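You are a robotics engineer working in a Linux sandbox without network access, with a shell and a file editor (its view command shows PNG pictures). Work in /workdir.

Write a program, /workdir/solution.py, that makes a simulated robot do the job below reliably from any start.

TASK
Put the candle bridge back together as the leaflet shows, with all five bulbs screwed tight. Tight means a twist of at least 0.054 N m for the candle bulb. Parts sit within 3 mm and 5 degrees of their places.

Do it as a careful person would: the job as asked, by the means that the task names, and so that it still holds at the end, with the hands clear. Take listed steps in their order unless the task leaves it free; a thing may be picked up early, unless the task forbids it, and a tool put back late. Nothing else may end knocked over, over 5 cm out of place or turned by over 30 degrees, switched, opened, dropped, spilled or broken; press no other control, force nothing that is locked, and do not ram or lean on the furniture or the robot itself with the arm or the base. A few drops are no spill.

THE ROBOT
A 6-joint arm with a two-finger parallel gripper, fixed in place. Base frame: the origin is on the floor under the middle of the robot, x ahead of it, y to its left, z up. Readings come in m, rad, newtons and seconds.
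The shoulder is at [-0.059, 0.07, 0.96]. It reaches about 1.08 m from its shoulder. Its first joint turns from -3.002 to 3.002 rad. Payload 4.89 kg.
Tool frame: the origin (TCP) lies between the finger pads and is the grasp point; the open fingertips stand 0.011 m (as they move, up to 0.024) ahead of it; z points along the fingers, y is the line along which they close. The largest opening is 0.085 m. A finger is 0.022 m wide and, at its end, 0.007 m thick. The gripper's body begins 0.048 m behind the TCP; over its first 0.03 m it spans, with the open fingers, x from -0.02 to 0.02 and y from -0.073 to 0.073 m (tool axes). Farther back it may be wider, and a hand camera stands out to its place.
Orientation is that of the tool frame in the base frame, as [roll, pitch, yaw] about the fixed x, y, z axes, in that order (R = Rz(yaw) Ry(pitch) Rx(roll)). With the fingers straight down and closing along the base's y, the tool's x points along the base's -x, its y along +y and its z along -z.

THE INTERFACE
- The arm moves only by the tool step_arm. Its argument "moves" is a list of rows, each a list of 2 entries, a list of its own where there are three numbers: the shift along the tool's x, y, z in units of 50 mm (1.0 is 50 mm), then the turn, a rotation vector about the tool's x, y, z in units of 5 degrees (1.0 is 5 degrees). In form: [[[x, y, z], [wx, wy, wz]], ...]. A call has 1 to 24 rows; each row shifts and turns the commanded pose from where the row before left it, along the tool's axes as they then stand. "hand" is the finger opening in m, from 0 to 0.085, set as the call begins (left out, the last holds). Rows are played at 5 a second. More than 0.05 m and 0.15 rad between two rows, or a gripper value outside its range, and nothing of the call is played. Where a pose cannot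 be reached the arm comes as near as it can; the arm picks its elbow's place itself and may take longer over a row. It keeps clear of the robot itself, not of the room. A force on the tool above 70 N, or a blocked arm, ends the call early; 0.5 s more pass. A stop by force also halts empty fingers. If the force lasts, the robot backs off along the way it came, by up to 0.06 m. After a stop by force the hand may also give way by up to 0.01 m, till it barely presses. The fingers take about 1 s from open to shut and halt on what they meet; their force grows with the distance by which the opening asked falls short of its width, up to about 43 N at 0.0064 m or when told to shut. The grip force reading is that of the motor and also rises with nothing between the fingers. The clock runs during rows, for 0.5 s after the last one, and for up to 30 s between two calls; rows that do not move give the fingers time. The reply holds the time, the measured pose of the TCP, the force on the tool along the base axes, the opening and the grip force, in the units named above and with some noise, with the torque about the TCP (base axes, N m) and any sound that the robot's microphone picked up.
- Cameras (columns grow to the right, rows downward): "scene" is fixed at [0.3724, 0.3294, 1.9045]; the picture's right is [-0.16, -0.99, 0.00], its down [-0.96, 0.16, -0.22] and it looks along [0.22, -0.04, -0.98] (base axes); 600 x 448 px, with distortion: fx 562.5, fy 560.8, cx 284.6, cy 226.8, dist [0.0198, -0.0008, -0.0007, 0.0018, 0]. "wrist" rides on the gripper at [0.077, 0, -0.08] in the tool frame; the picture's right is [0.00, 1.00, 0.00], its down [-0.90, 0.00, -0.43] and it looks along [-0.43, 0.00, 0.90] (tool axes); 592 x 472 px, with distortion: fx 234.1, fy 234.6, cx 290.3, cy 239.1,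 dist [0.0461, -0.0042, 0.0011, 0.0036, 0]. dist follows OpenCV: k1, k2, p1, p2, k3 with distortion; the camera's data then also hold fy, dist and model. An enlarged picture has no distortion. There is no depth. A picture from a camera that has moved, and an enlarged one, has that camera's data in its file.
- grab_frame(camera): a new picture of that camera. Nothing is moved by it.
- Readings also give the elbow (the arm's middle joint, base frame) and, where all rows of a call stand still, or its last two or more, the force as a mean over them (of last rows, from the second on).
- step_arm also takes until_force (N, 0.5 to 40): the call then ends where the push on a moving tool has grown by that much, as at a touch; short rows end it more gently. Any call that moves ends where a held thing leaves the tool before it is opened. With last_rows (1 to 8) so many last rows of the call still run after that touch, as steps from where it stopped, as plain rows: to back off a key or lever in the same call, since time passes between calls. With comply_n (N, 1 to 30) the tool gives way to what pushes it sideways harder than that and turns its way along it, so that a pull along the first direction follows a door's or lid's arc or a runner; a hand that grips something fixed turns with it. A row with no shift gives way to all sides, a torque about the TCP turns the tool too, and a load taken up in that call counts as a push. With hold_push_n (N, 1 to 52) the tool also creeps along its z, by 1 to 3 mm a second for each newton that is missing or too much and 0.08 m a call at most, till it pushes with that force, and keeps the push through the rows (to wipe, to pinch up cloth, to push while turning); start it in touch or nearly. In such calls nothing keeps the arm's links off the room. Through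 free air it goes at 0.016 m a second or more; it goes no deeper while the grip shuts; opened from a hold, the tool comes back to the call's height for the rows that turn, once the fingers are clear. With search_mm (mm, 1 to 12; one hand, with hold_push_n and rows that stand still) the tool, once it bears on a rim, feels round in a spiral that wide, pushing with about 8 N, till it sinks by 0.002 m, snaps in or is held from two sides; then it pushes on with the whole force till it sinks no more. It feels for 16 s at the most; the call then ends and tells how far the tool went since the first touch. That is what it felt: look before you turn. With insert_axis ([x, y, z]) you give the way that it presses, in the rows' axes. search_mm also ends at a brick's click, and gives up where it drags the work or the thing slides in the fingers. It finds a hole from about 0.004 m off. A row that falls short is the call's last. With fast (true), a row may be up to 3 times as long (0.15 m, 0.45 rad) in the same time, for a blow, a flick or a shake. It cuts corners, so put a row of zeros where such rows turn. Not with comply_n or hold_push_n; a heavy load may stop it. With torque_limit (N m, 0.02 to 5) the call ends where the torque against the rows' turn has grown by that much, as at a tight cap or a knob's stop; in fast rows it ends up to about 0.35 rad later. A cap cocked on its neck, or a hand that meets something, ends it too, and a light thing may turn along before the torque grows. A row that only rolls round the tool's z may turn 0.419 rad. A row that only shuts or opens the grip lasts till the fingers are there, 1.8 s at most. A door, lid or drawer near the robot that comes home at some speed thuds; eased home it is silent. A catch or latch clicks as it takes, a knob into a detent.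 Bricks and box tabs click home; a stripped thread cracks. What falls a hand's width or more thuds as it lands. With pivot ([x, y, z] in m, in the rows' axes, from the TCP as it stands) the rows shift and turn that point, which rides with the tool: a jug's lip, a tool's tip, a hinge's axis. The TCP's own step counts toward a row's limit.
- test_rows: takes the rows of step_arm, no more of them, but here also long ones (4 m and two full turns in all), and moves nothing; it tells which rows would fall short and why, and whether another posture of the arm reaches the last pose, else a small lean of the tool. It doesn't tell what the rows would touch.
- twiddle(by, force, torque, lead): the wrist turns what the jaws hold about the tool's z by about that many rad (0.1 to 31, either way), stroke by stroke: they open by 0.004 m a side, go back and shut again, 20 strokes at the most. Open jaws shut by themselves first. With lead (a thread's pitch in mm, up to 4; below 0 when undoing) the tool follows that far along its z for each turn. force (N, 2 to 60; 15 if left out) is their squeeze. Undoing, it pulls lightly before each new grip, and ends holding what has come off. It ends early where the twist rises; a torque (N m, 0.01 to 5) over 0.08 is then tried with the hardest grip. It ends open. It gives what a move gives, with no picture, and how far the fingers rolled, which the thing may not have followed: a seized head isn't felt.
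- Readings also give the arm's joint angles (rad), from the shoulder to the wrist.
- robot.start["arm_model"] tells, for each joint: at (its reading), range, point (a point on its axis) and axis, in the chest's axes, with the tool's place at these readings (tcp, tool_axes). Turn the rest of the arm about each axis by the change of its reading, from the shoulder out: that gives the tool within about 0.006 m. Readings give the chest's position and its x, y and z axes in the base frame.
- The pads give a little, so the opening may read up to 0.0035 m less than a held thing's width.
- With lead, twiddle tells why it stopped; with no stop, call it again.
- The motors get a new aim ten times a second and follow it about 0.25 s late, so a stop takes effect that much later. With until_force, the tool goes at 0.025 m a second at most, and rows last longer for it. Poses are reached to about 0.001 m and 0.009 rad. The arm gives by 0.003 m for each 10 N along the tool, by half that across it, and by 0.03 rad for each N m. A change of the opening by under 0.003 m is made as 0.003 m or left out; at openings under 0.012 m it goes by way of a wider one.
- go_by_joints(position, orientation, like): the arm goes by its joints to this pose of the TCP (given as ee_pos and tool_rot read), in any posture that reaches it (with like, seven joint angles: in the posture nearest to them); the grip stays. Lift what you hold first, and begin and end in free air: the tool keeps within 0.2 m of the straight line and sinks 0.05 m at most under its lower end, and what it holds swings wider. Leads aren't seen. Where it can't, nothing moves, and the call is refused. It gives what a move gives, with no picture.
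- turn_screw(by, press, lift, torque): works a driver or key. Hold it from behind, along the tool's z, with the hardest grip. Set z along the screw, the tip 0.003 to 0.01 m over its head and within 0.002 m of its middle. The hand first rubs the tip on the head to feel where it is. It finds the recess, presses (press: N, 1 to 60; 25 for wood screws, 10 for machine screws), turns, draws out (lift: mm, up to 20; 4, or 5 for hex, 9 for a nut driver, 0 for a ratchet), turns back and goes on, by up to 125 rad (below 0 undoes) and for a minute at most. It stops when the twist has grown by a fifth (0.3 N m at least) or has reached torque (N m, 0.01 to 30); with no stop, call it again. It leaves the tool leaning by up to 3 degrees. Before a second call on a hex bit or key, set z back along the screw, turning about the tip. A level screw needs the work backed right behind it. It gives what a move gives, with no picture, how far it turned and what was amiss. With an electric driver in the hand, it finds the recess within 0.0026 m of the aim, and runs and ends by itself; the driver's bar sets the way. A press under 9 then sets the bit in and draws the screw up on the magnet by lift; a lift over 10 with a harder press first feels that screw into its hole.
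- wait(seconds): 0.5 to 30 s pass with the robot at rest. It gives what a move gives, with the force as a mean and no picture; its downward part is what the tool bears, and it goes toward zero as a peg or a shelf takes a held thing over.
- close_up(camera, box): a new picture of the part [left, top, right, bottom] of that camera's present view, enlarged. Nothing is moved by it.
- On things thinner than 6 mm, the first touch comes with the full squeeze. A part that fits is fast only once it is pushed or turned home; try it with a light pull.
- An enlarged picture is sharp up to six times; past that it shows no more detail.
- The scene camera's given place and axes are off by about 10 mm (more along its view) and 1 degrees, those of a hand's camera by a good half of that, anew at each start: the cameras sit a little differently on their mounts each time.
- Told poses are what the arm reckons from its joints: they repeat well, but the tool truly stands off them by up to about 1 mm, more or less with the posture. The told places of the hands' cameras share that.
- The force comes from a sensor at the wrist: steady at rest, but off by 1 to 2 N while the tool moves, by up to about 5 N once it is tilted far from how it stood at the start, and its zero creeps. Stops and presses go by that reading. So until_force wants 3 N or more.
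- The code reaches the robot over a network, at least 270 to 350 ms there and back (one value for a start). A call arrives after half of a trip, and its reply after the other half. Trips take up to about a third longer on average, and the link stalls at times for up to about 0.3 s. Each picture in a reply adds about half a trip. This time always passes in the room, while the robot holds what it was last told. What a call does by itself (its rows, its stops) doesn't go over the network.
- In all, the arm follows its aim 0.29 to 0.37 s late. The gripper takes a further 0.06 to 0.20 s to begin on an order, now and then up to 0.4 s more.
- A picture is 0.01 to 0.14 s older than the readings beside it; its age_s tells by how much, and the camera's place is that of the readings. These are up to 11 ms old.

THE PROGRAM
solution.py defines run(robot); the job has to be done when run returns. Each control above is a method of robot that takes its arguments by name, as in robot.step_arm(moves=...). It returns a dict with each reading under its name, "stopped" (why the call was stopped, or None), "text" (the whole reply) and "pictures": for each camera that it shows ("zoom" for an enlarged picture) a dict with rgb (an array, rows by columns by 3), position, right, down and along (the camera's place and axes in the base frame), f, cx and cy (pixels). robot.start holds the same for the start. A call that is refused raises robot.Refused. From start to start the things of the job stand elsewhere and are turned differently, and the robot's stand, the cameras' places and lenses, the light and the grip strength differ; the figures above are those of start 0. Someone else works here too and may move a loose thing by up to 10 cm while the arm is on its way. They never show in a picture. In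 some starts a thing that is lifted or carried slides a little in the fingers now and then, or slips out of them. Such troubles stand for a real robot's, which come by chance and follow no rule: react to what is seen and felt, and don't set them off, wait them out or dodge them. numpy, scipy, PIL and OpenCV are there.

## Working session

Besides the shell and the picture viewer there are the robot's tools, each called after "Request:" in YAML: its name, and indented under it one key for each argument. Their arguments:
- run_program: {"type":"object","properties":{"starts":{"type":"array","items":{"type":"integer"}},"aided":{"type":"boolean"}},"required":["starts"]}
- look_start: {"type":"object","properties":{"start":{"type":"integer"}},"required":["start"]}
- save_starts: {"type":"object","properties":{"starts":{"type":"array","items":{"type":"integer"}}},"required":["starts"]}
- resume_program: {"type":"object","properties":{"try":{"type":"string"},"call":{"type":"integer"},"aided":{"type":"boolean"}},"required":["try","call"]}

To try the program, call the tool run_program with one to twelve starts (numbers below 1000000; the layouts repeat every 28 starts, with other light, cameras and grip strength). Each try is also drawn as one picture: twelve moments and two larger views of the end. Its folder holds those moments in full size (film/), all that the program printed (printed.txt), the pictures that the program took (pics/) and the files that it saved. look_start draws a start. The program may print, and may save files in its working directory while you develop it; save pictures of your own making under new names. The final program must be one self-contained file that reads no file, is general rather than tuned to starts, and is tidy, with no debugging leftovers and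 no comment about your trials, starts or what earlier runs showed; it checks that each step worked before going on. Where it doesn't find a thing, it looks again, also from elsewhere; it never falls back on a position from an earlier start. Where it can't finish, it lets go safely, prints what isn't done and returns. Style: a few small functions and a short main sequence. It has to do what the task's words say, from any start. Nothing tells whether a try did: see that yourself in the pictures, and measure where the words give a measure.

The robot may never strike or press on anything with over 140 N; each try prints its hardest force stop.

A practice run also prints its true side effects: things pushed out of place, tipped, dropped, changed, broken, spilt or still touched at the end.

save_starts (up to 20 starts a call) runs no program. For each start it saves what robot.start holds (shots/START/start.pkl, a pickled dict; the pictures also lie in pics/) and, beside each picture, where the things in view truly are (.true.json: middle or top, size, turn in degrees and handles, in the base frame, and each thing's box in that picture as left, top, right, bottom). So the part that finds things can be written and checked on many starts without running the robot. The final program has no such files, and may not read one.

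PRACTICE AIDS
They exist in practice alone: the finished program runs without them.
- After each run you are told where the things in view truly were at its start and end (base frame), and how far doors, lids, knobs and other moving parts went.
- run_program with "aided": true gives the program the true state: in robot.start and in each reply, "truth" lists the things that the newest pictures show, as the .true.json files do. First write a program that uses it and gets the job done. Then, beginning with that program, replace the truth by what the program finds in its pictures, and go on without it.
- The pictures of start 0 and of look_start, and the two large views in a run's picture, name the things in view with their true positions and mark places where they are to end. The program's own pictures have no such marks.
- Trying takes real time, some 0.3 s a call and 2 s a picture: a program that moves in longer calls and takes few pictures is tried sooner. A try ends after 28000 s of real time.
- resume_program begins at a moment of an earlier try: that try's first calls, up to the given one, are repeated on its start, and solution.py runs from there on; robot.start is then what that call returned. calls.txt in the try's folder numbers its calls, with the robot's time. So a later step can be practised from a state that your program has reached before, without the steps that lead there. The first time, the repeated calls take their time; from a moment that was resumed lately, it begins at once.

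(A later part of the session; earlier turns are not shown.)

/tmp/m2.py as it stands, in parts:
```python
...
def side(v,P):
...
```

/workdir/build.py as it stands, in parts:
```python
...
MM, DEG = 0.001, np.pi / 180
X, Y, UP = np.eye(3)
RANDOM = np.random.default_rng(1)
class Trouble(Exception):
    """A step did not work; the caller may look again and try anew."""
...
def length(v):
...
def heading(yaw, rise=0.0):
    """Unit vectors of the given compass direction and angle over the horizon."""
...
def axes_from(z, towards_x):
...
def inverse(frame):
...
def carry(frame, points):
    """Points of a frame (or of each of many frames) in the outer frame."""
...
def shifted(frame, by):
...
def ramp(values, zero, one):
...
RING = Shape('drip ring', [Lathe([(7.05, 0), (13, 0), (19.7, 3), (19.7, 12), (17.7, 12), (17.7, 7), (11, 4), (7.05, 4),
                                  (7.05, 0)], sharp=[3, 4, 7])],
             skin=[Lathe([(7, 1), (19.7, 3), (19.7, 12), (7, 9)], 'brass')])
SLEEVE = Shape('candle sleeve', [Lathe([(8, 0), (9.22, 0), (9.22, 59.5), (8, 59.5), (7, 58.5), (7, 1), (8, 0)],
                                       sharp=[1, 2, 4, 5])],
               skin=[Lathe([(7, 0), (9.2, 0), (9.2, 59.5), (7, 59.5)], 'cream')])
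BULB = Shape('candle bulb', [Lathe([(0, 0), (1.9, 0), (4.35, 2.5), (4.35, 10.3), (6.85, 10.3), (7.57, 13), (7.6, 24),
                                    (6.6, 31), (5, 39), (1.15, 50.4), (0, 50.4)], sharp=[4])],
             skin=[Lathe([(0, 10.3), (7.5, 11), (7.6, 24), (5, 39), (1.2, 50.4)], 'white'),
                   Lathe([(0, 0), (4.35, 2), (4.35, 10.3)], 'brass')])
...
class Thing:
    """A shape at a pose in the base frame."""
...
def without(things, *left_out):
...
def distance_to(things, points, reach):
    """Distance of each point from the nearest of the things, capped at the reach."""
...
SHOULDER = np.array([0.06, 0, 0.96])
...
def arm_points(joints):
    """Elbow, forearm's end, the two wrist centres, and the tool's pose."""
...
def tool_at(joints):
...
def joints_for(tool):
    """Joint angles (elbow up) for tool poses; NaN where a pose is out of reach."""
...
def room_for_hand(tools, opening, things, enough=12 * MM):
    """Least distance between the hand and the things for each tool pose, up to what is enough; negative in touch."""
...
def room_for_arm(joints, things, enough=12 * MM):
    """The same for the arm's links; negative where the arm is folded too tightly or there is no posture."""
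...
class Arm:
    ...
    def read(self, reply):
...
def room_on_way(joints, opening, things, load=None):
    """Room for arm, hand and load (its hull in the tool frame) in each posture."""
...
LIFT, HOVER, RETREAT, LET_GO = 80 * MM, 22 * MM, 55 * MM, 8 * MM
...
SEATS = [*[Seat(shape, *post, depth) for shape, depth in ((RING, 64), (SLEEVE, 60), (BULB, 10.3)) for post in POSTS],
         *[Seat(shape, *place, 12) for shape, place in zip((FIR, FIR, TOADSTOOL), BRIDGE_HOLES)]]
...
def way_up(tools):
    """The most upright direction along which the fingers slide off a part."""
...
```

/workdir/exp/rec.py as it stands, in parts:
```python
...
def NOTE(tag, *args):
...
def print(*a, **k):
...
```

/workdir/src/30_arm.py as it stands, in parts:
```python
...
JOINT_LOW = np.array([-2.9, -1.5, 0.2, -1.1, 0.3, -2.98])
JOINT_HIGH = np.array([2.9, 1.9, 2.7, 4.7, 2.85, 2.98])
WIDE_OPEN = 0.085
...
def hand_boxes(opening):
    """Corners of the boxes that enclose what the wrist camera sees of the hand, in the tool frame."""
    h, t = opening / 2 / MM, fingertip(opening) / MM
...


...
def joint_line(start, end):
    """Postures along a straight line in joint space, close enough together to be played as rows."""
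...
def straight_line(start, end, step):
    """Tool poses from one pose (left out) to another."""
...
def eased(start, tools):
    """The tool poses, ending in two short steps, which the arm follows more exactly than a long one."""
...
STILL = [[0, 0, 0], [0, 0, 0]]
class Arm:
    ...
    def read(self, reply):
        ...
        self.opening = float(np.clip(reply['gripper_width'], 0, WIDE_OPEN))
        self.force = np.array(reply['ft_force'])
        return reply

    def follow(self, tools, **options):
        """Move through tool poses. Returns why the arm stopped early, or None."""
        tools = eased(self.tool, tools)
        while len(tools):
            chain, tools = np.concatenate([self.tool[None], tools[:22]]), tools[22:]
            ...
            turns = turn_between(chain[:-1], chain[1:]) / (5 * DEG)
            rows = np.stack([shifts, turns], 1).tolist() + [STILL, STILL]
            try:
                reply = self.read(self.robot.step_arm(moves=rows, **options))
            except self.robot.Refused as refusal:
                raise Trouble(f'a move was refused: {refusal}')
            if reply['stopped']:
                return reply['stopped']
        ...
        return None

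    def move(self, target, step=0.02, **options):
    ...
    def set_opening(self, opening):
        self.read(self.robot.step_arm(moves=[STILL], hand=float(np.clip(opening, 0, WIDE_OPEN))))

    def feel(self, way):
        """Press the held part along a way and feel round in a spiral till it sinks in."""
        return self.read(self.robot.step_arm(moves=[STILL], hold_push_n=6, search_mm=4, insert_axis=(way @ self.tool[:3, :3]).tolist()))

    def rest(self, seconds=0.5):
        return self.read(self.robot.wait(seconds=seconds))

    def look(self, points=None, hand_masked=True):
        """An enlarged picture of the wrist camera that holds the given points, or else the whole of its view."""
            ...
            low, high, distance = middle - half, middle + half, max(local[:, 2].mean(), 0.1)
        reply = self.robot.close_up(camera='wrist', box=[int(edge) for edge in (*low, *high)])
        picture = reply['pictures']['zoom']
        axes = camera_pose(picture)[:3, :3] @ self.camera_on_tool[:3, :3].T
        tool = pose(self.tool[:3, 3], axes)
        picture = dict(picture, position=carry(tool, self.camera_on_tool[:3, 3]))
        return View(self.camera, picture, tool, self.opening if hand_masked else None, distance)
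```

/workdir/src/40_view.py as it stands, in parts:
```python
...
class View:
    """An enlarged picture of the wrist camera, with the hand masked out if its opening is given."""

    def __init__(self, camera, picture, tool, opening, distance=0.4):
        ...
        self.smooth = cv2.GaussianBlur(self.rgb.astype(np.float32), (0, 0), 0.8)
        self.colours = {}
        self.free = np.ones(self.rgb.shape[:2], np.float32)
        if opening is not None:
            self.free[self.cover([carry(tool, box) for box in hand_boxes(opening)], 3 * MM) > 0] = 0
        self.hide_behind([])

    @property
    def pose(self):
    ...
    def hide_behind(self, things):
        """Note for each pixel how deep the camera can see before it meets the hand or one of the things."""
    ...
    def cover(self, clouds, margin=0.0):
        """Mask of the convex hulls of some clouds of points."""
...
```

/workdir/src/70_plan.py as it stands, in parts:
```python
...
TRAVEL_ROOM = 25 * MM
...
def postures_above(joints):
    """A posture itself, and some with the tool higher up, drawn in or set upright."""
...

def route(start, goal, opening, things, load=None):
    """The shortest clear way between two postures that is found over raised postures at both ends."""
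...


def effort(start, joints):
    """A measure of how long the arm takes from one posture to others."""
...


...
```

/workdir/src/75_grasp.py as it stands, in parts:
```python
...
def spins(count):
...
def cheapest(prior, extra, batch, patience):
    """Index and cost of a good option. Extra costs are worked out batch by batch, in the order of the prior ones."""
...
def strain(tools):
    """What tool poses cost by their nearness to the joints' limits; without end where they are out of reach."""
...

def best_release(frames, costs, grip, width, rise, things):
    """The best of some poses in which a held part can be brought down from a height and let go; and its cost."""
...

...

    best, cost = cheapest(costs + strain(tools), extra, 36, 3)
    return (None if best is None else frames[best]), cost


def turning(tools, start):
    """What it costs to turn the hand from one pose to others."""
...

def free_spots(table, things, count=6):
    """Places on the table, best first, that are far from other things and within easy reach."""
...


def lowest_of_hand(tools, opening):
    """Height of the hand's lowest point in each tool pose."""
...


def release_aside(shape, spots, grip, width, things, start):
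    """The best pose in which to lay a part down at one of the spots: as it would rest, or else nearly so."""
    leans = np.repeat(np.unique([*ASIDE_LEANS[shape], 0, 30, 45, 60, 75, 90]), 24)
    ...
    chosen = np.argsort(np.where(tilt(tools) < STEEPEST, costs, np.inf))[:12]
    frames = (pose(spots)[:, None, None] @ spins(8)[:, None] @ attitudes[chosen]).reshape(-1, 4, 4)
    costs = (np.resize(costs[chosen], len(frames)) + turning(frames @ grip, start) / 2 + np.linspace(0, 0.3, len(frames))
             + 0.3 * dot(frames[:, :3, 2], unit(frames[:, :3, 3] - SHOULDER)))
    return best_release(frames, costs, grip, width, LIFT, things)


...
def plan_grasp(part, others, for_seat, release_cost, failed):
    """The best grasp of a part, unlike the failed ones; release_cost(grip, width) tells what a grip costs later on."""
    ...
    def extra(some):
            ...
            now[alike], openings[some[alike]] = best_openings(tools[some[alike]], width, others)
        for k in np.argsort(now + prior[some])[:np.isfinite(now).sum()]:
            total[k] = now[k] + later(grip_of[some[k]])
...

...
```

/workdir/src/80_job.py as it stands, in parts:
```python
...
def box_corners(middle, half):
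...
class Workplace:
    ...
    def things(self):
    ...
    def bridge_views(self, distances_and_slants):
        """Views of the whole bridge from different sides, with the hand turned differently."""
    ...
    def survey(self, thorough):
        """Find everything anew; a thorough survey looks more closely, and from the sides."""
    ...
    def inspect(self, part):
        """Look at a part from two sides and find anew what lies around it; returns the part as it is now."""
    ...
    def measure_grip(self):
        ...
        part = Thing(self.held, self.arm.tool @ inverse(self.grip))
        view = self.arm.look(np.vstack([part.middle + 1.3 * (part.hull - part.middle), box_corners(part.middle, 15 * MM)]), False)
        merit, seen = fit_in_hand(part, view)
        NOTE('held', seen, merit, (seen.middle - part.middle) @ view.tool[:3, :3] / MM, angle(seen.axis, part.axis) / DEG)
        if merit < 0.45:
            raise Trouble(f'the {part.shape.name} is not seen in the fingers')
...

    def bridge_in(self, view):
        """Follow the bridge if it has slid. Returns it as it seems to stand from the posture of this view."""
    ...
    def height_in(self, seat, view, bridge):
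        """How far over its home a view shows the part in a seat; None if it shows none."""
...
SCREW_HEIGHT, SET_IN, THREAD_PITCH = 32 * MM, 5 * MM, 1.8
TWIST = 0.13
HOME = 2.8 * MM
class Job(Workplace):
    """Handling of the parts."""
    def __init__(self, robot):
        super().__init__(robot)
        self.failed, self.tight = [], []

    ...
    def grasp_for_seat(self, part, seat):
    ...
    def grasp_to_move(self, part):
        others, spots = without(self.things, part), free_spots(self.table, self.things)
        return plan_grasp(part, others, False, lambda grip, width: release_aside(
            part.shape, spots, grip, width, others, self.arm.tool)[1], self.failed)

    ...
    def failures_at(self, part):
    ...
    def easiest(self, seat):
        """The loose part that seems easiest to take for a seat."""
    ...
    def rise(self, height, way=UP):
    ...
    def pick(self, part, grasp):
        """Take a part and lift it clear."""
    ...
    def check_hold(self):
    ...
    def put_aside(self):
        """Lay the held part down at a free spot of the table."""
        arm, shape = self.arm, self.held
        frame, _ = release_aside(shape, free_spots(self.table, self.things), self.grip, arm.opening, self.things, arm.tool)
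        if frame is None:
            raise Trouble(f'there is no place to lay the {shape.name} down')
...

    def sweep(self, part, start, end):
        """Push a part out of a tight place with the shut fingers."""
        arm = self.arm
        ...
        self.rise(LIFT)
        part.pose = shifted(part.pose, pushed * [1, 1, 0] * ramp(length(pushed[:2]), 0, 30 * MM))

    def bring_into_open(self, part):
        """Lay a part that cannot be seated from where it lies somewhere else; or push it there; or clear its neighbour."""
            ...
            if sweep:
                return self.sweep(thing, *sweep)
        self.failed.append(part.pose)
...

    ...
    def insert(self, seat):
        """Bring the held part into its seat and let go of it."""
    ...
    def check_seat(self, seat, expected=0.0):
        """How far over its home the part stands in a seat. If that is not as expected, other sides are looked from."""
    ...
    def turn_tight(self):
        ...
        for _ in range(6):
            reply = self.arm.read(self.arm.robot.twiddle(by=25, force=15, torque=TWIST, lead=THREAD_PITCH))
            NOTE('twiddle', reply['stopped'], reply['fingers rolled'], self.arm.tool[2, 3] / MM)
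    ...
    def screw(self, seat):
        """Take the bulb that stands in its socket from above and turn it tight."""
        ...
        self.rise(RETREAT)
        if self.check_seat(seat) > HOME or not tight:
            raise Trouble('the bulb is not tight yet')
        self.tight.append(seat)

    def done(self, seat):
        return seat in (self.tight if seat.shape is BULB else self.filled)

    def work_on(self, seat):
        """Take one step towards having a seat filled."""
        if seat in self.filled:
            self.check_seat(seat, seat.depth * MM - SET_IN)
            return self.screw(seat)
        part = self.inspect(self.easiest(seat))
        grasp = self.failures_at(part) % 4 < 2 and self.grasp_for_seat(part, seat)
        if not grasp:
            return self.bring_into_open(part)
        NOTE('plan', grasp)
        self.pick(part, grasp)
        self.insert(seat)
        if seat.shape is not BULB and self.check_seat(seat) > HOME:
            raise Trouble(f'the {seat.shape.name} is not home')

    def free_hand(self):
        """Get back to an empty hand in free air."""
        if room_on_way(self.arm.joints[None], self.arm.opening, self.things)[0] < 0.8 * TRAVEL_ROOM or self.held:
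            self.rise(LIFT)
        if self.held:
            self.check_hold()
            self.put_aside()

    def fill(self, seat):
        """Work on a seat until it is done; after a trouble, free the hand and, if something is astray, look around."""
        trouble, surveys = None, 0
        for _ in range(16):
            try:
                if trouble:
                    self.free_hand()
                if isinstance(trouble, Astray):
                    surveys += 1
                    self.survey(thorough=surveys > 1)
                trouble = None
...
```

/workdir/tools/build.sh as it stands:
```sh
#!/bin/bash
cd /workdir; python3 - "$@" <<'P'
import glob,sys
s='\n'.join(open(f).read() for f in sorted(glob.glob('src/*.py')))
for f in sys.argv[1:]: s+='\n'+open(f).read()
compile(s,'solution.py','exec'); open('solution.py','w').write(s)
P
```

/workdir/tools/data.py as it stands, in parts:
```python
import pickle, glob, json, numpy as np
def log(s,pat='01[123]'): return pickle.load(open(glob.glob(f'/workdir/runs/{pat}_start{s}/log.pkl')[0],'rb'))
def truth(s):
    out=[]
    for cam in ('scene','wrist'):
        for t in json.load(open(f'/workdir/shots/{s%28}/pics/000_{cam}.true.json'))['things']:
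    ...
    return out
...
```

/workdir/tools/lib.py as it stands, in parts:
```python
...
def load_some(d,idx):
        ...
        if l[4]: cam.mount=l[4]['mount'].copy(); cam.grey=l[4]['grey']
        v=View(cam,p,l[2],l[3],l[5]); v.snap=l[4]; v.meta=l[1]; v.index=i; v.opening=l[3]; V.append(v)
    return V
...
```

```bash
cd /workdir && tail -42 runs/023_start20/notes.txt | cut -c1-200; cat /tmp/t3.py
```

```text
v115 c366 plan cost 1.0 tilt 1/91 w 50.0+5.0
v116 c368 pre <bulb [605 379 748] t90> 0.92 (0.04 0.06 0.00)
v116 c370 grip None 0.72 50.50 50.00 (-0.50 -0.10 0.80)
v116 c374 aside <bulb [616 367 747] t90> None (-0.40 0.37 0.43) (0.30 0.40 3.10)
v118 c380 inspect <bulb [616 367 747] t90> [<bulb [610 374 747] t90>] []
v118 c380 plan cost 1.0 tilt 1/91 w 50.0+5.0
v119 c382 pre <bulb [609 374 747] t90> 0.92 (-0.39 0.32 0.00)
v119 c384 grip None 0.39 50.50 50.00 (-0.20 -0.40 2.80)
v119 c388 aside <bulb [616 367 747] t90> None (0.33 -0.45 0.46) (-0.30 0.40 -0.10)
v121 c394 inspect <bulb [616 367 747] t90> [<bulb [618 366 747] t90>] []
v121 c394 plan cost 0.4 tilt 0/90 w 50.0+5.0
v122 c396 pre <bulb [618 366 747] t90> 0.94 (0.02 0.04 0.00)
v122 c398 grip None 0.34 50.50 50.00 (-0.70 0.00 0.60)
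v122 c402 aside <bulb [616 387 747] t90> stopped in row 10: FORCE (-0.29 -0.21 0.39) (-1.10 -0.10 1.80)
v124 c408 inspect <bulb [616 387 747] t90> [<bulb [605 398 747] t90>] []
v124 c408 plan cost 0.4 tilt 0/90 w 50.0+5.0
v125 c410 pre <bulb [605 398 747] t90> 0.93 (-0.34 0.11 0.00)
v125 c412 grip None 0.68 50.50 50.00 (-0.60 0.50 0.30)
v125 c416 aside <bulb [616 367 747] t90> None (-0.62 -0.59 0.27) (-0.80 -0.10 0.70)
v127 c422 inspect <bulb [616 367 747] t90> [<bulb [628 353 747] t90>] []
v127 c422 plan cost 4.6 tilt 50/40 w 15.2+5.0
v127 c422 PRINT candle bulb at -70 mm: no clear way for the arm
v129 c426 inspect <bulb [628 353 747] t90> [<bulb [628 353 747] t90>] []
v129 c426 plan cost 0.4 tilt 0/90 w 50.0+5.0
v130 c428 pre <bulb [628 353 747] t90> 0.93 (-0.19 0.03 0.00)
v130 c430 grip None 0.77 50.50 50.00 (-1.00 0.20 0.70)
v130 c434 aside <bulb [616 387 747] t90> None (-0.44 0.16 0.04) (-0.70 0.10 0.80)
v132 c440 inspect <bulb [616 387 747] t90> [<bulb [617 386 747] t91>] []
v132 c440 plan cost 0.4 tilt 1/90 w 50.0+5.0
v133 c442 pre <bulb [617 386 747] t91> 0.95 (-0.16 -0.15 0.00)
v133 c444 grip None 0.81 50.50 50.00 (-0.90 -0.20 0.10)
v133 c448 aside <bulb [616 367 747] t90> stopped in row 10: FORCE (-0.33 -0.03 0.48) (-0.10 0.10 0.90)
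v135 c454 inspect <bulb [616 367 747] t90> [<bulb [615 368 747] t90>] []
v135 c454 plan cost 0.9 tilt 0/90 w 50.0+5.0
v136 c456 pre <bulb [615 368 747] t90> 0.94 (-0.12 -0.03 0.00)
v136 c458 grip None 0.58 50.50 50.00 (-0.40 -0.20 0.70)
v136 c462 aside <bulb [616 387 747] t90> None (0.35 -0.19 0.07) (-0.60 0.10 0.60)
v136 c464 CRASH Traceback (most recent call last):
  File "solution.py", line 1963, in run
    try: main(_Counted(robot))
         ~~~~^^^^^^^^^^^^^^^^^
  File "solution.py", l
exec(open('/workdir/tools/lib.py').read())
L=pickle.load(open('/tmp/lay.pkl','rb')); ims=[];lab=[]
start_tool=pose((0.5,0.2,1.0),turn(np.pi*Y))
for k,(fx,lo) in L.items():
    T=[Thing(SHAPES[n],p) for n,p in fx]; P=[Thing(SHAPES[n],p) for n,p in lo]
    for p in P:
        if distance_to(T[:4]+without(P,p),p.hull,0.03).min()>0.012 or p.shape in(RING,SLEEVE) and p.axis[2]>0.99: continue
        t=time.time(); others=T+without(P,p); seat=[s for s in SEATS if s.shape is p.shape][0]
        g=plan_grasp(p,others,True,lambda grip,w:release_on_seat(seat,T[0],grip,w,others,start_tool)[1],[])
        spots=free_spots(T[5],T+P)
        m=g or plan_grasp(p,others,False,lambda grip,w:release_aside(p.shape,spots,grip,w,others,start_tool)[1],[])
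        t1=time.time()-t; sw=None
        if not m:
            sw=plan_sweep(p,T[5],T[:5],without(P,p),T)
            ims.append(topview(T+P,p.middle,0.2,400,sw or (),0)); lab.append(k)
        print(k,p.shape.name,np.round(p.middle,3),'tilt %d'%(angle(p.axis,UP)/DEG),'seat' if g else 'move' if m else 'sweep' if sw else 'NONE','%.1f'%m.cost if m else '', '%.1fs %.1fs'%(t1,time.time()-t-t1), sw and '%d %d'%(tilt(sw[0])/DEG,length((sw[1]-sw[0])[:3,3])*1e3))
sheet(ims,4,labels=lab)
```

```bash
cd /workdir && cat > /tmp/t11.py <<'E'
exec(open('/workdir/tools/lib.py').read())
v=load_some('023_start20',[127])[0]; s=v.snap
T=things_of(s); P=things_of(s,'loose')
n=[n for n in notes_of('023_start20') if n[1]=='plan' and n[2]==127][0]; g=n[3][0]
tool=g['frame']@g['grip']; j=joints_for(shifted(tool,LIFT*way_up(tool)))
print(j,s['joints'],room_on_way(np.array([s['joints'],j]),0.085,T+P), room_for_arm(j[None],T+P,0.05),room_for_hand(tool_at(j[None]),0.085,T+P,0.05))
im=topview(T+P,np.array([0.45,0.1,0]),0.6,900,[tool],0.02)
f=lambda p:tuple(np.int32([450-(p[1]-0.1)*450/0.6,450-(p[0]-0.45)*450/0.6]))
for jj,c in((j,(255,0,0)),(s['joints'],(0,255,0))):
    pts=[SHOULDER,*arm_points(jj)[:4],tool_at(jj)[:3,3]]; print(np.array(pts))
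    for a,b in zip(pts,pts[1:]): cv2.line(im,f(a),f(b),c,2)
cv2.imwrite('/tmp/a.png',im[...,::-1])
E
sed -i 's/v=View(cam,p,l\[2\],l\[3\],l\[5\])/v=View(cam,p,l[2],l[3] or 0.02,l[5])/' tools/lib.py; python3 /tmp/t11.py
```

```text
[0.189 0.648 2.131 3.557 1.13  2.732] [ 0.698  0.7    1.304  1.733  2.086 -2.855] [0.025 0.007] [0.007] [0.027]
[[0.06  0.    0.96 ]
 [0.312 0.048 1.299]
 [0.449 0.074 0.932]
 [0.423 0.206 0.932]
 [0.493 0.219 1.002]
 [0.625 0.349 0.846]]
[[0.06  0.    0.96 ]
 [0.27  0.176 1.285]
 [0.542 0.405 1.12 ]
 [0.457 0.507 1.12 ]
 [0.53  0.569 1.094]
 [0.564 0.441 0.891]]
```

View /tmp/a.png

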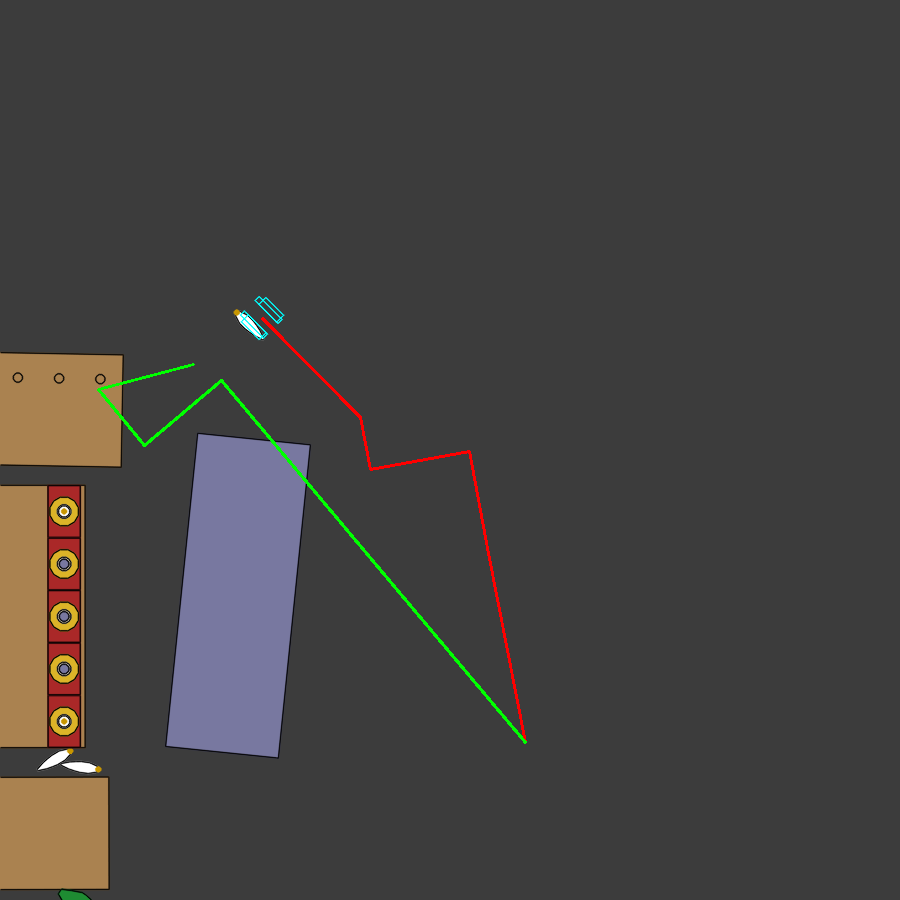

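```bash
cd /workdir && python3 - <<'E'
def sub(p,a,b,n=1):
    s=open(p).read(); assert s.count(a)>=1,(p,a); assert n!=1 or s.count(a)==1,(p,a,s.count(a)); open(p,'w').write(s.replace(a,b))
# masks
sub('src/40_view.py','''    """An enlarged picture of the wrist camera, with the hand masked out if its opening is given."""''','''    """An enlarged picture of the wrist camera, with the hand masked out."""''')
sub('src/40_view.py','''        self.colours = {}
        self.free = np.ones(self.rgb.shape[:2], np.float32)
        if opening is not None:
            self.free[self.cover([carry(tool, box) for box in hand_boxes(opening)], 3 * MM) > 0] = 0
        self.hide_behind([])
''','''        self.mask(hand_boxes(opening), 3 * MM)

    def mask(self, boxes, margin):
        """Leave out the pixels that these boxes of the hand cover."""
        self.free = 1 - np.float32(self.cover([carry(self.tool, box) for box in boxes], margin))
        self.depth, self.colours = 9 * self.free, {}
''')
sub('src/30_arm.py','def look(self, points=None, hand_masked=True):','def look(self, points=None):')
sub('src/30_arm.py','self.opening if hand_masked else None, distance','self.opening, distance')
sub('src/30_arm.py','''    """Corners of the boxes that enclose what the wrist camera sees of the hand, in the tool frame."""''','''    """Corners of the boxes that enclose what the wrist camera sees of the hand, the four of the fingers first."""''')
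sub('src/80_job.py','''box_corners(part.middle, 15 * MM)]), False)
''','''box_corners(part.middle, 15 * MM)]))
        view.mask(hand_boxes(self.arm.opening)[:4], 0.5 * MM)
''')
sub('src/80_job.py','if merit < 0.45:','if merit < 0.5:')
# first step
sub('src/30_arm.py','''        tools = eased(self.tool, tools)
''','''        tools = eased(self.tool, np.concatenate([straight_line(self.tool, tools[0], 0.045), tools[1:]]))
''')
# route
s=open('src/70_plan.py').read(); i=s.index('def route('); j=s.index('def effort(')
s=s[:i]+'''def postures_about(joints):
    """Some postures, drawn by chance, that have the tool higher up."""
    options = np.clip(joints + RANDOM.normal(0, [0.3, 0.3, 0.3, 0.5, 0.5, 0.3], (150, 6)), JOINT_LOW, JOINT_HIGH)
    return postures_above(joints) + list(options[tool_at(options)[:, 2, 3] > tool_at(joints)[2, 3] + 0.05][:40])


def route(start, goal, opening, things, load=None):
    """The shortest clear way between two postures that is found over raised postures at both ends."""
    ends = tool_at(np.array([start, goal]))
    end_room = room_on_way(np.array([start, goal]), opening, things, load)

    @functools.cache
    def clear(first, last):
        dense = np.linspace(first, last, 3 * len(joint_line(np.array(first), np.array(last))) + 1)
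        from_ends = length(tool_at(dense)[:, None, :3, 3] - ends[:, :3, 3])
        needed = np.minimum((end_room - 1 * MM + 0.15 * np.maximum(from_ends - 0.01, 0)).min(1), 0.9 * TRAVEL_ROOM)
        return np.all(room_on_way(dense, opening, things, load) >= np.maximum(needed, min(end_room.min() - 1 * MM, 3 * MM)))

    for postures in postures_above, postures_about:
        ways = np.array([[start, first, last, goal] for first, last in itertools.product(postures(start), postures(goal))])
        for way in ways[np.argsort(length(np.diff(tool_at(ways)[..., :3, 3], axis=1)).sum(1))]:
            if all(clear(tuple(way[leg]), tuple(way[leg + 1])) for leg in (0, 2, 1)):
                return np.vstack([joint_line(a, b) for a, b in zip(way, way[1:]) if np.any(a != b)] or [goal])
    raise Trouble('no clear way for the arm')


'''+s[j:]
open('src/70_plan.py','w').write(s)
# places
s=open('src/75_grasp.py').read(); i=s.index('def free_spots('); j=s.index('def lowest_of_hand(')
s=s[:i]+'''def free_places(shape, table, things, count=8):
    """Poses on the table that are far from other things and within easy reach, and what each costs.

    A part that is laid down there points along -y; the hand must then be able to take it from that side.
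    """
    spots = carry(table.pose, np.array(list(itertools.product(np.arange(0.12, 1, 0.02), np.arange(0.07, 0.55, 0.02), [0]))))
    room = np.minimum(*(distance_to(without(things, table), spots + height * UP, 0.11) for height in (10 * MM, 80 * MM)))
    costs = np.where(room > 45 * MM, 20 * (0.11 - room) + 0.5 * RANDOM.random(len(spots)), np.inf)
    costs += 10 * np.maximum(np.abs(length((spots - SHOULDER)[:, :2]) - 0.6) - 0.12, 0)
    costs += 10 * np.maximum(0.14 - carry(inverse(table.pose), spots)[:, 1], 0)
    chosen = []
    for spot in np.argsort(costs)[:np.isfinite(costs).sum()]:
        if len(chosen) < count and np.all(length(spots[chosen] - spots[spot]) > 0.07):
            chosen.append(spot)
    places, costs = (pose(spots[chosen])[:, None] @ spins(12)).reshape(-1, 4, 4), np.repeat(costs[chosen], 12)
    for slant in [0] if shape is RING else [35 * DEG, 55 * DEG]:
        again = places @ pose(10 * MM * UP, axes_from(heading(np.pi / 2, slant - np.pi / 2), Y))
        room = room_on_way(joints_for(again), 0.04, without(things, table))
        costs += np.minimum(strain(again), 1) + 3 * ramp(room, TRAVEL_ROOM, 0)
    best = np.argsort(costs)[:48]
    return places[best], costs[best]


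'''+s[j:]
s=s.replace('''def release_aside(shape, spots, grip, width, things, start):
    """The best pose in which to lay a part down at one of the spots: as it would rest, or else nearly so."""''','''def release_aside(shape, places, place_costs, grip, width, things, start):
    """The best pose in which to lay a part down at one of the places: as it would rest, or else nearly so."""''')
a=s.index('    frames = (pose(spots)[:, None, None]'); b=s.index('    return best_release(frames, costs, grip, width, LIFT, things)')
s=s[:a]+'''    frames = (places[:, None] @ attitudes[chosen]).reshape(-1, 4, 4)
    costs = (place_costs[:, None] + costs[chosen]).ravel() + turning(frames @ grip, start) / 2
'''+s[b:]
s=s.replace('''    best, cost = cheapest(costs + strain(tools), extra, 36, 3)''','''    best, cost = cheapest(costs + strain(tools) + cramp(tools, things), extra, 36, 3)''')
s=s.replace('''def best_release(''','''def cramp(tools, things):
    """What tool poses cost by the arm's nearness to things."""
    return 2 * ramp(room_for_arm(joints_for(tools), things, TRAVEL_ROOM), TRAVEL_ROOM, 0)


def best_release(''')
s=s.replace('''        for k in np.argsort(now + prior[some])[:np.isfinite(now).sum()]:''','''        now += cramp(tools[some], others)
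        for k in np.argsort(now + prior[some])[:np.isfinite(now).sum()]:''')
open('src/75_grasp.py','w').write(s)
sub('src/80_job.py','''        others, spots = without(self.things, part), free_spots(self.table, self.things)
        return plan_grasp(part, others, False, lambda grip, width: release_aside(
            part.shape, spots, grip, width, others, self.arm.tool)[1], self.failed)''','''        others, places = without(self.things, part), free_places(part.shape, self.table, self.things)
        return plan_grasp(part, others, False, lambda grip, width: release_aside(
            part.shape, *places, grip, width, others, self.arm.tool)[1], self.failed)''')
sub('src/80_job.py','''        frame, _ = release_aside(shape, free_spots(self.table, self.things), self.grip, arm.opening, self.things, arm.tool)
''','''        places = free_places(shape, self.table, self.things)
        frame, _ = release_aside(shape, *places, self.grip, arm.opening, self.things, arm.tool)
''')
sub('src/80_job.py','''    def sweep(self, part, start, end):
        """Push a part out of a tight place with the shut fingers."""''','''    def sweep(self, start, end):
        """Push a part out of a tight place with the shut fingers, and see where it has gone."""''')
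sub('src/80_job.py','''        part.pose = shifted(part.pose, pushed * [1, 1, 0] * ramp(length(pushed[:2]), 0, 30 * MM))
''','''        self.survey(thorough=False)
''')
sub('src/80_job.py','return self.sweep(thing, *sweep)','return self.sweep(*sweep)')
E
sed -i 's/spots=free_spots(T\[5\],T+P)/spots=free_places(p.shape,T[5],T+P)/; s/release_aside(p.shape,spots,/release_aside(p.shape,*spots,/' /tmp/t3.py; python3 /tmp/t3.py
cat >> /tmp/t11.py <<'E'
t=time.time(); r=route(s['joints'],j,0.085,T+P); print(len(r),time.time()-t)
pl,c=free_places(BULB,T[5],T+P); print(np.column_stack([pl[:10,:2,3],-pl[:10,:2,1],c[:10]]))
E
python3 /tmp/t11.py | tail -11
```

```text
0 candle bulb [0.649 0.135 0.749] tilt 89 seat 2.9 0.2s 0.0s None
0 candle bulb [0.691 0.034 0.749] tilt 90 move 3.8 0.8s 0.0s None
0 candle bulb [0.602 0.05  0.749] tilt 89 seat 3.0 0.2s 0.0s None
9 fir tree [ 0.638 -0.116  0.764] tilt 53 seat 2.7 0.4s 0.0s None
9 candle sleeve [0.507 0.459 0.75 ] tilt 89 seat 2.2 0.1s 0.0s None
9 candle bulb [0.489 0.241 0.748] tilt 89 seat 2.4 0.1s 0.0s None
9 candle bulb [0.391 0.028 0.769] tilt 44 seat 1.2 0.1s 0.0s None
1 drip ring [0.689 0.612 0.753] tilt 23 seat 1.6 0.6s 0.0s None
1 drip ring [0.555 0.593 0.761] tilt 178 move 9.2 1.7s 0.0s None
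1 toadstool [ 0.42  -0.154  0.766] tilt 70 seat 0.9 0.1s 0.0s None
1 candle bulb [ 0.725 -0.109  0.747] tilt 86 move 3.5 0.4s 0.0s None
1 candle bulb [ 0.697 -0.117  0.746] tilt 119 move 5.7 1.6s 0.0s None
1 candle bulb [ 0.492 -0.147  0.751] tilt 76 sweep  2.0s 0.2s 11 293
21 drip ring [0.368 0.608 0.755] tilt 30 seat 1.8 0.7s 0.0s None
21 candle bulb [ 0.68  -0.033  0.748] tilt 89 seat 2.4 0.1s 0.0s None
21 candle bulb [ 0.501 -0.151  0.76 ] tilt 89 seat 2.7 0.2s 0.0s None
20 fir tree [-0.159  0.589  0.755] tilt 98 sweep  2.4s 0.4s 11 60
20 candle bulb [0.029 0.594 0.748] tilt 89 sweep  1.9s 0.4s 11 120
20 candle bulb [-0.116  0.547  0.749] tilt 88 move 3.4 1.1s 0.0s None
20 candle bulb [0.038 0.628 0.748] tilt 88 NONE  2.1s 0.6s None
23 drip ring [0.395 0.515 0.748] tilt 178 move 8.8 1.6s 0.0s None
23 fir tree [ 0.391 -0.014  0.779] tilt 0 seat 0.9 0.2s 0.0s None
23 candle bulb [0.501 0.078 0.749] tilt 89 move 3.6 1.1s 0.0s None
23 candle bulb [ 0.721 -0.024  0.747] tilt 86 seat 3.1 0.2s 0.0s None
23 candle bulb [ 0.688 -0.105  0.748] tilt 89 move 2.0 0.6s 0.0s None
23 candle bulb [ 0.481 -0.101  0.748] tilt 88 move 1.9 0.6s 0.0s None
10 fir tree [ 0.516 -0.044  0.789] tilt 0 seat 0.7 0.6s 0.0s None
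10 candle bulb [ 0.634 -0.103  0.748] tilt 89 sweep  2.1s 0.1s 11 183
10 candle bulb [ 0.494 -0.098  0.748] tilt 90 sweep  2.0s 0.1s 11 82
61 0.1762237548828125
[[-0.184  0.408  0.5    0.866  0.164]
 [-0.104  0.448  0.     1.     0.187]
 [-0.104  0.448  0.5    0.866  0.711]
 [-0.184  0.408 -0.    -1.     0.857]
 [ 0.656  0.467 -0.    -1.     1.037]
 [-0.104  0.448 -0.866 -0.5    1.087]
 [-0.104  0.448 -0.5   -0.866  1.219]
 [-0.124  0.368 -0.5   -0.866  1.267]
 [-0.024  0.488 -0.5    0.866  1.614]
 [-0.044  0.388  0.     1.     1.698]]
```

```bash
cd /workdir && python3 - <<'E'
exec(open('/workdir/tools/lib.py').read())
res={}
for d in ['023_start1','023_start10','023_start20','023_start9']:
    for n in notes_of(d):
        if n[1]=='sits': res.setdefault(n[3][0][0],[]).append('%.1f/%.2f'%(n[3][2][2],n[3][1]))
for k in res: print(k,' '.join(res[k]))
E
grep -h twiddle runs/023_start10/notes.txt | cut -c1-200 | head -12
```

```text
drip ring 0.1/0.95 0.3/1.01 0.3/0.98 -0.1/0.97 0.4/0.95 0.6/0.87 1.9/1.20 0.2/0.97 0.5/0.97 0.5/1.06 -1.3/0.82 0.3/0.83 -0.3/0.83 0.5/0.98 0.5/0.89 0.7/1.06 0.5/0.96 0.6/0.91 0.7/1.00 0.8/1.01
candle sleeve 2.0/1.11 2.3/1.12 2.5/1.11 3.2/1.12 -0.1/0.86 -0.4/1.01 0.8/1.03 1.0/1.05 1.4/1.08 0.2/1.03 0.4/1.09 0.1/0.93 -0.9/0.87 1.0/1.07 1.8/1.09 1.7/1.12 1.1/1.11 1.7/1.11 1.5/1.12 0.5/0.99 0.3/1.13
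candle bulb 6.2/0.93 1.1/1.07 5.7/0.81 -0.1/1.02 6.1/0.94 2.4/1.13 5.6/0.97 0.0/0.58 6.0/0.97 0.7/0.88 1.3/1.04 1.7/0.81 1.2/1.04 -0.2/0.89 1.0/0.92 6.0/0.86 0.8/0.95 5.7/1.01 0.9/1.07 6.5/1.00 0.8/1.14 6.1/0.98 2.3/1.13 6.2/1.01 0.8/1.10 0.0/0.94 0.5/0.71 0.2/0.84 0.8/0.87 -0.1/0.97 6.1/1.12 1.2/1.11 6.3/0.98 0.9/1.12 5.4/0.97 1.7/1.11 5.5/1.04 1.0/1.05 5.8/0.92 1.9/1.07 6.2/1.08 0.2/0.97 5.8/0.90 0.8/0.98 0.7/1.11 -0.7/0.80 0.7/0.94 1.0/0.99 -0.9/0.60
fir tree -0.0/0.81 0.3/0.82 -0.3/0.71 -1.7/0.81 0.2/0.85 0.2/0.89 -1.2/0.92 -1.0/0.89 0.0/1.03 -0.1/0.99 -0.2/0.76 -1.1/0.89
toadstool -1.2/0.99 -2.7/1.04 -0.2/1.12 -3.1/1.04 -1.0/0.94 0.0/1.06 -2.3/1.12
v89 c260 twiddle None 16.93 877.00
v89 c261 twiddle the twist at the wrist rose to the torque asked for 1.92 876.80
v89 c262 twiddle the twist at the wrist rose to the torque asked for 0.02 877.00
v97 c286 twiddle None 16.41 877.30
v97 c287 twiddle the twist at the wrist rose to the torque asked for 2.25 876.40
v97 c288 twiddle the twist at the wrist rose to the torque asked for 0.12 876.40
v108 c326 twiddle the twist at the wrist rose to the torque asked for 18.45 903.70
v108 c327 twiddle the twist at the wrist rose to the torque asked for 0.02 903.80
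v121 c376 twiddle the twist at the wrist rose to the torque asked for 18.64 903.00
v121 c377 twiddle the twist at the wrist rose to the torque asked for 0.02 903.10
v148 c463 twiddle the twist at the wrist rose to the torque asked for 18.73 929.10
v148 c464 twiddle the twist at the wrist rose to the torque asked for 0.24 929.10
```

```bash
cd /workdir && python3 - <<'E'
def sub(p,a,b,n=1):
    s=open(p).read(); assert s.count(a)>=1,(p,a); assert n!=1 or s.count(a)==1,(p,a,s.count(a)); open(p,'w').write(s.replace(a,b))
p='src/30_arm.py'
sub(p,'''        self.force = np.array(reply['ft_force'])
        return reply
''','''        self.force = np.array(reply['ft_force'])  # NOTE(
        return reply

    def ask(self, control, **arguments):
        try:
            return getattr(self.robot, control)(**arguments)
        except self.robot.Refused as refusal:
            raise Trouble(f'{control} was refused: {refusal}') from refusal

    def do(self, control, **arguments):
        return self.read(self.ask(control, **arguments))
''')
sub(p,'''            rows = np.stack([shifts, turns], 1).tolist() + [STILL, STILL]
            try:
                reply = self.read(self.robot.step_arm(moves=rows, **options))
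            except self.robot.Refused as refusal:
                raise Trouble(f'a move was refused: {refusal}')
''','''            reply = self.do('step_arm', moves=np.stack([shifts, turns], 1).tolist() + [STILL, STILL], **options)
''')
sub(p,"self.read(self.robot.step_arm(moves=[STILL], hand=float(np.clip(opening, 0, WIDE_OPEN))))","self.do('step_arm', moves=[STILL], hand=float(np.clip(opening, 0, WIDE_OPEN)))")
sub(p,"return self.read(self.robot.step_arm(moves=[STILL], hold_push_n=6, search_mm=4, insert_axis=(way @ self.tool[:3, :3]).tolist()))","return self.do('step_arm', moves=[STILL], hold_push_n=6, search_mm=4, insert_axis=(way @ self.tool[:3, :3]).tolist())")
sub(p,'''    def rest(self, seconds=0.5):
        return self.read(self.robot.wait(seconds=seconds))

''','')
sub(p,'''        reply = self.robot.close_up(camera='wrist', box=[int(edge) for edge in (*low, *high)])
        picture = reply['pictures']['zoom']
''','''        picture = self.ask('close_up', camera='wrist', box=[int(edge) for edge in (*low, *high)])['pictures']['zoom']
''')
p='src/80_job.py'
sub(p,"self.arm.read(self.arm.robot.twiddle(by=25, force=15, torque=TWIST, lead=THREAD_PITCH))","self.arm.do('twiddle', by=25, force=15, torque=TWIST, lead=THREAD_PITCH)")
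sub(p,"self.failed, self.tight = [], []","self.failed, self.finished = [], []")
s=open(p).read(); i=s.index("        if self.check_seat(seat) > HOME or not tight:")
s=s[:i]+'''        if self.check_seat(seat) > HOME or not tight:
            raise Trouble('the bulb is not tight yet')
        self.finished.append(seat)

    def work_on(self, seat):
        """Take one step towards having a seat finished."""
        if seat not in self.filled:
            part = self.inspect(self.easiest(seat))
        elif seat.shape is BULB:
            self.check_seat(seat, seat.depth * MM - SET_IN)
            return self.screw(seat)
        elif (height := self.check_seat(seat)) < HOME:
            return self.finished.append(seat)
        else:
            print(f'{seat}: it is not home and is put in anew')
            part = Thing(seat.shape, shifted(seat.frame(self.bridge), height * UP))
            self.filled.remove(seat)
            self.loose.append(part)
        grasp = self.failures_at(part) % 4 < 2 and self.grasp_for_seat(part, seat)
        if not grasp:
            return self.bring_into_open(part)
        NOTE('plan', grasp)
        self.pick(part, grasp)
        self.insert(seat)

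    def free_hand(self):
        """Get back to an empty hand in free air."""
        if room_on_way(self.arm.joints[None], self.arm.opening, self.things)[0] < 0.8 * TRAVEL_ROOM or self.held:
            self.rise(LIFT)
        if self.held:
            self.check_hold()
            self.put_aside()

    def finish(self, seat):
        """Work on a seat until it is finished; after a trouble, free the hand and, if something is astray, look around."""
        trouble, surveys = None, 0
        for _ in range(24):
            if seat in self.finished or surveys > 4:
                break
            try:
                if trouble:
                    self.free_hand()
                if isinstance(trouble, Astray):
                    surveys += 1
                    self.survey(thorough=surveys > 1)
                trouble = None
                self.work_on(seat)
            except Trouble as new:
                print(f'{seat}: {new}')
                trouble = new
        if seat not in self.finished:
            raise Trouble(f'giving up on the {seat}')

    def look_over(self):
        """Step back and look at the parts that stand free; those that do not seem home no longer count as finished."""
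        views = self.bridge_views([(0.3, 40), (0.3, 40)])
        bridges = [self.bridge_in(view) for view in views]
        for seat in [seat for seat in self.finished if seat.shape not in (RING, SLEEVE)]:
            heights = [self.height_in(seat, *pair) for pair in zip(views, bridges)]
            if not any(height is not None and abs(height) < HOME for height in heights):
                self.finished.remove(seat)

    def stand_back(self):
        """End with an empty hand in free air; a part that cannot be laid aside is set down where it is."""
        try:
            self.free_hand()
        except Trouble:
            if self.held:
                self.arm.move(shifted(self.arm.tool, -0.4 * UP), 0.01, until_force=5)
                self.arm.set_opening(self.arm.opening + LET_GO)
            self.arm.move(shifted(self.arm.tool, LIFT * UP), until_force=20)


def attempt(step, times=3):
    """Do a step, and do it again if it meets with trouble."""
    for left in reversed(range(times)):
        try:
            return step()
        except Trouble as trouble:
            if not left:
                raise
            print(f'trying again: {trouble}')


def run(robot):
    job = Job(robot)
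    try:
        attempt(job.get_bearings)
        for seat in SEATS:
            job.finish(seat)
        attempt(job.look_over)
        for seat in SEATS:
            job.finish(seat)
    except Trouble as trouble:
        print(trouble)
    if job.table:
        job.stand_back()
    undone = [str(seat) for seat in SEATS if seat not in job.finished]
    print('not done: ' + ', '.join(undone) if undone else 'the candle bridge is together and its bulbs are tight')
'''
open(p,'w').write(s)
E
tools/build.sh exp/rec.py; cat exp/e10.py
```

```text
SEATS[:] = [SEATS[k] for k in (1, 6, 11, 15, 17)]
_lower = Job.lower; SEEN = set()
def lower(self, seat, bridge, frame):
    if seat not in SEEN:
        SEEN.add(seat); off = (3.5 if seat.shape is BULB else 2.5) * MM * heading(RANDOM.uniform(0, 7)); NOTE('OFF', off / MM)
        bridge = Thing(BRIDGE, shifted(bridge.pose, off)); frame = shifted(frame, off)
    return _lower(self, seat, bridge, frame)
Job.lower = lower
_feel = Arm.feel
def feel(self, way):
    t = self.rest()['t']; r = _feel(self, way); open('feel.txt', 'a').write('%.1f %s\n' % (r['t'] - t, r['text'].split('ee_pos')[0])); return r
Arm.feel = feel
```

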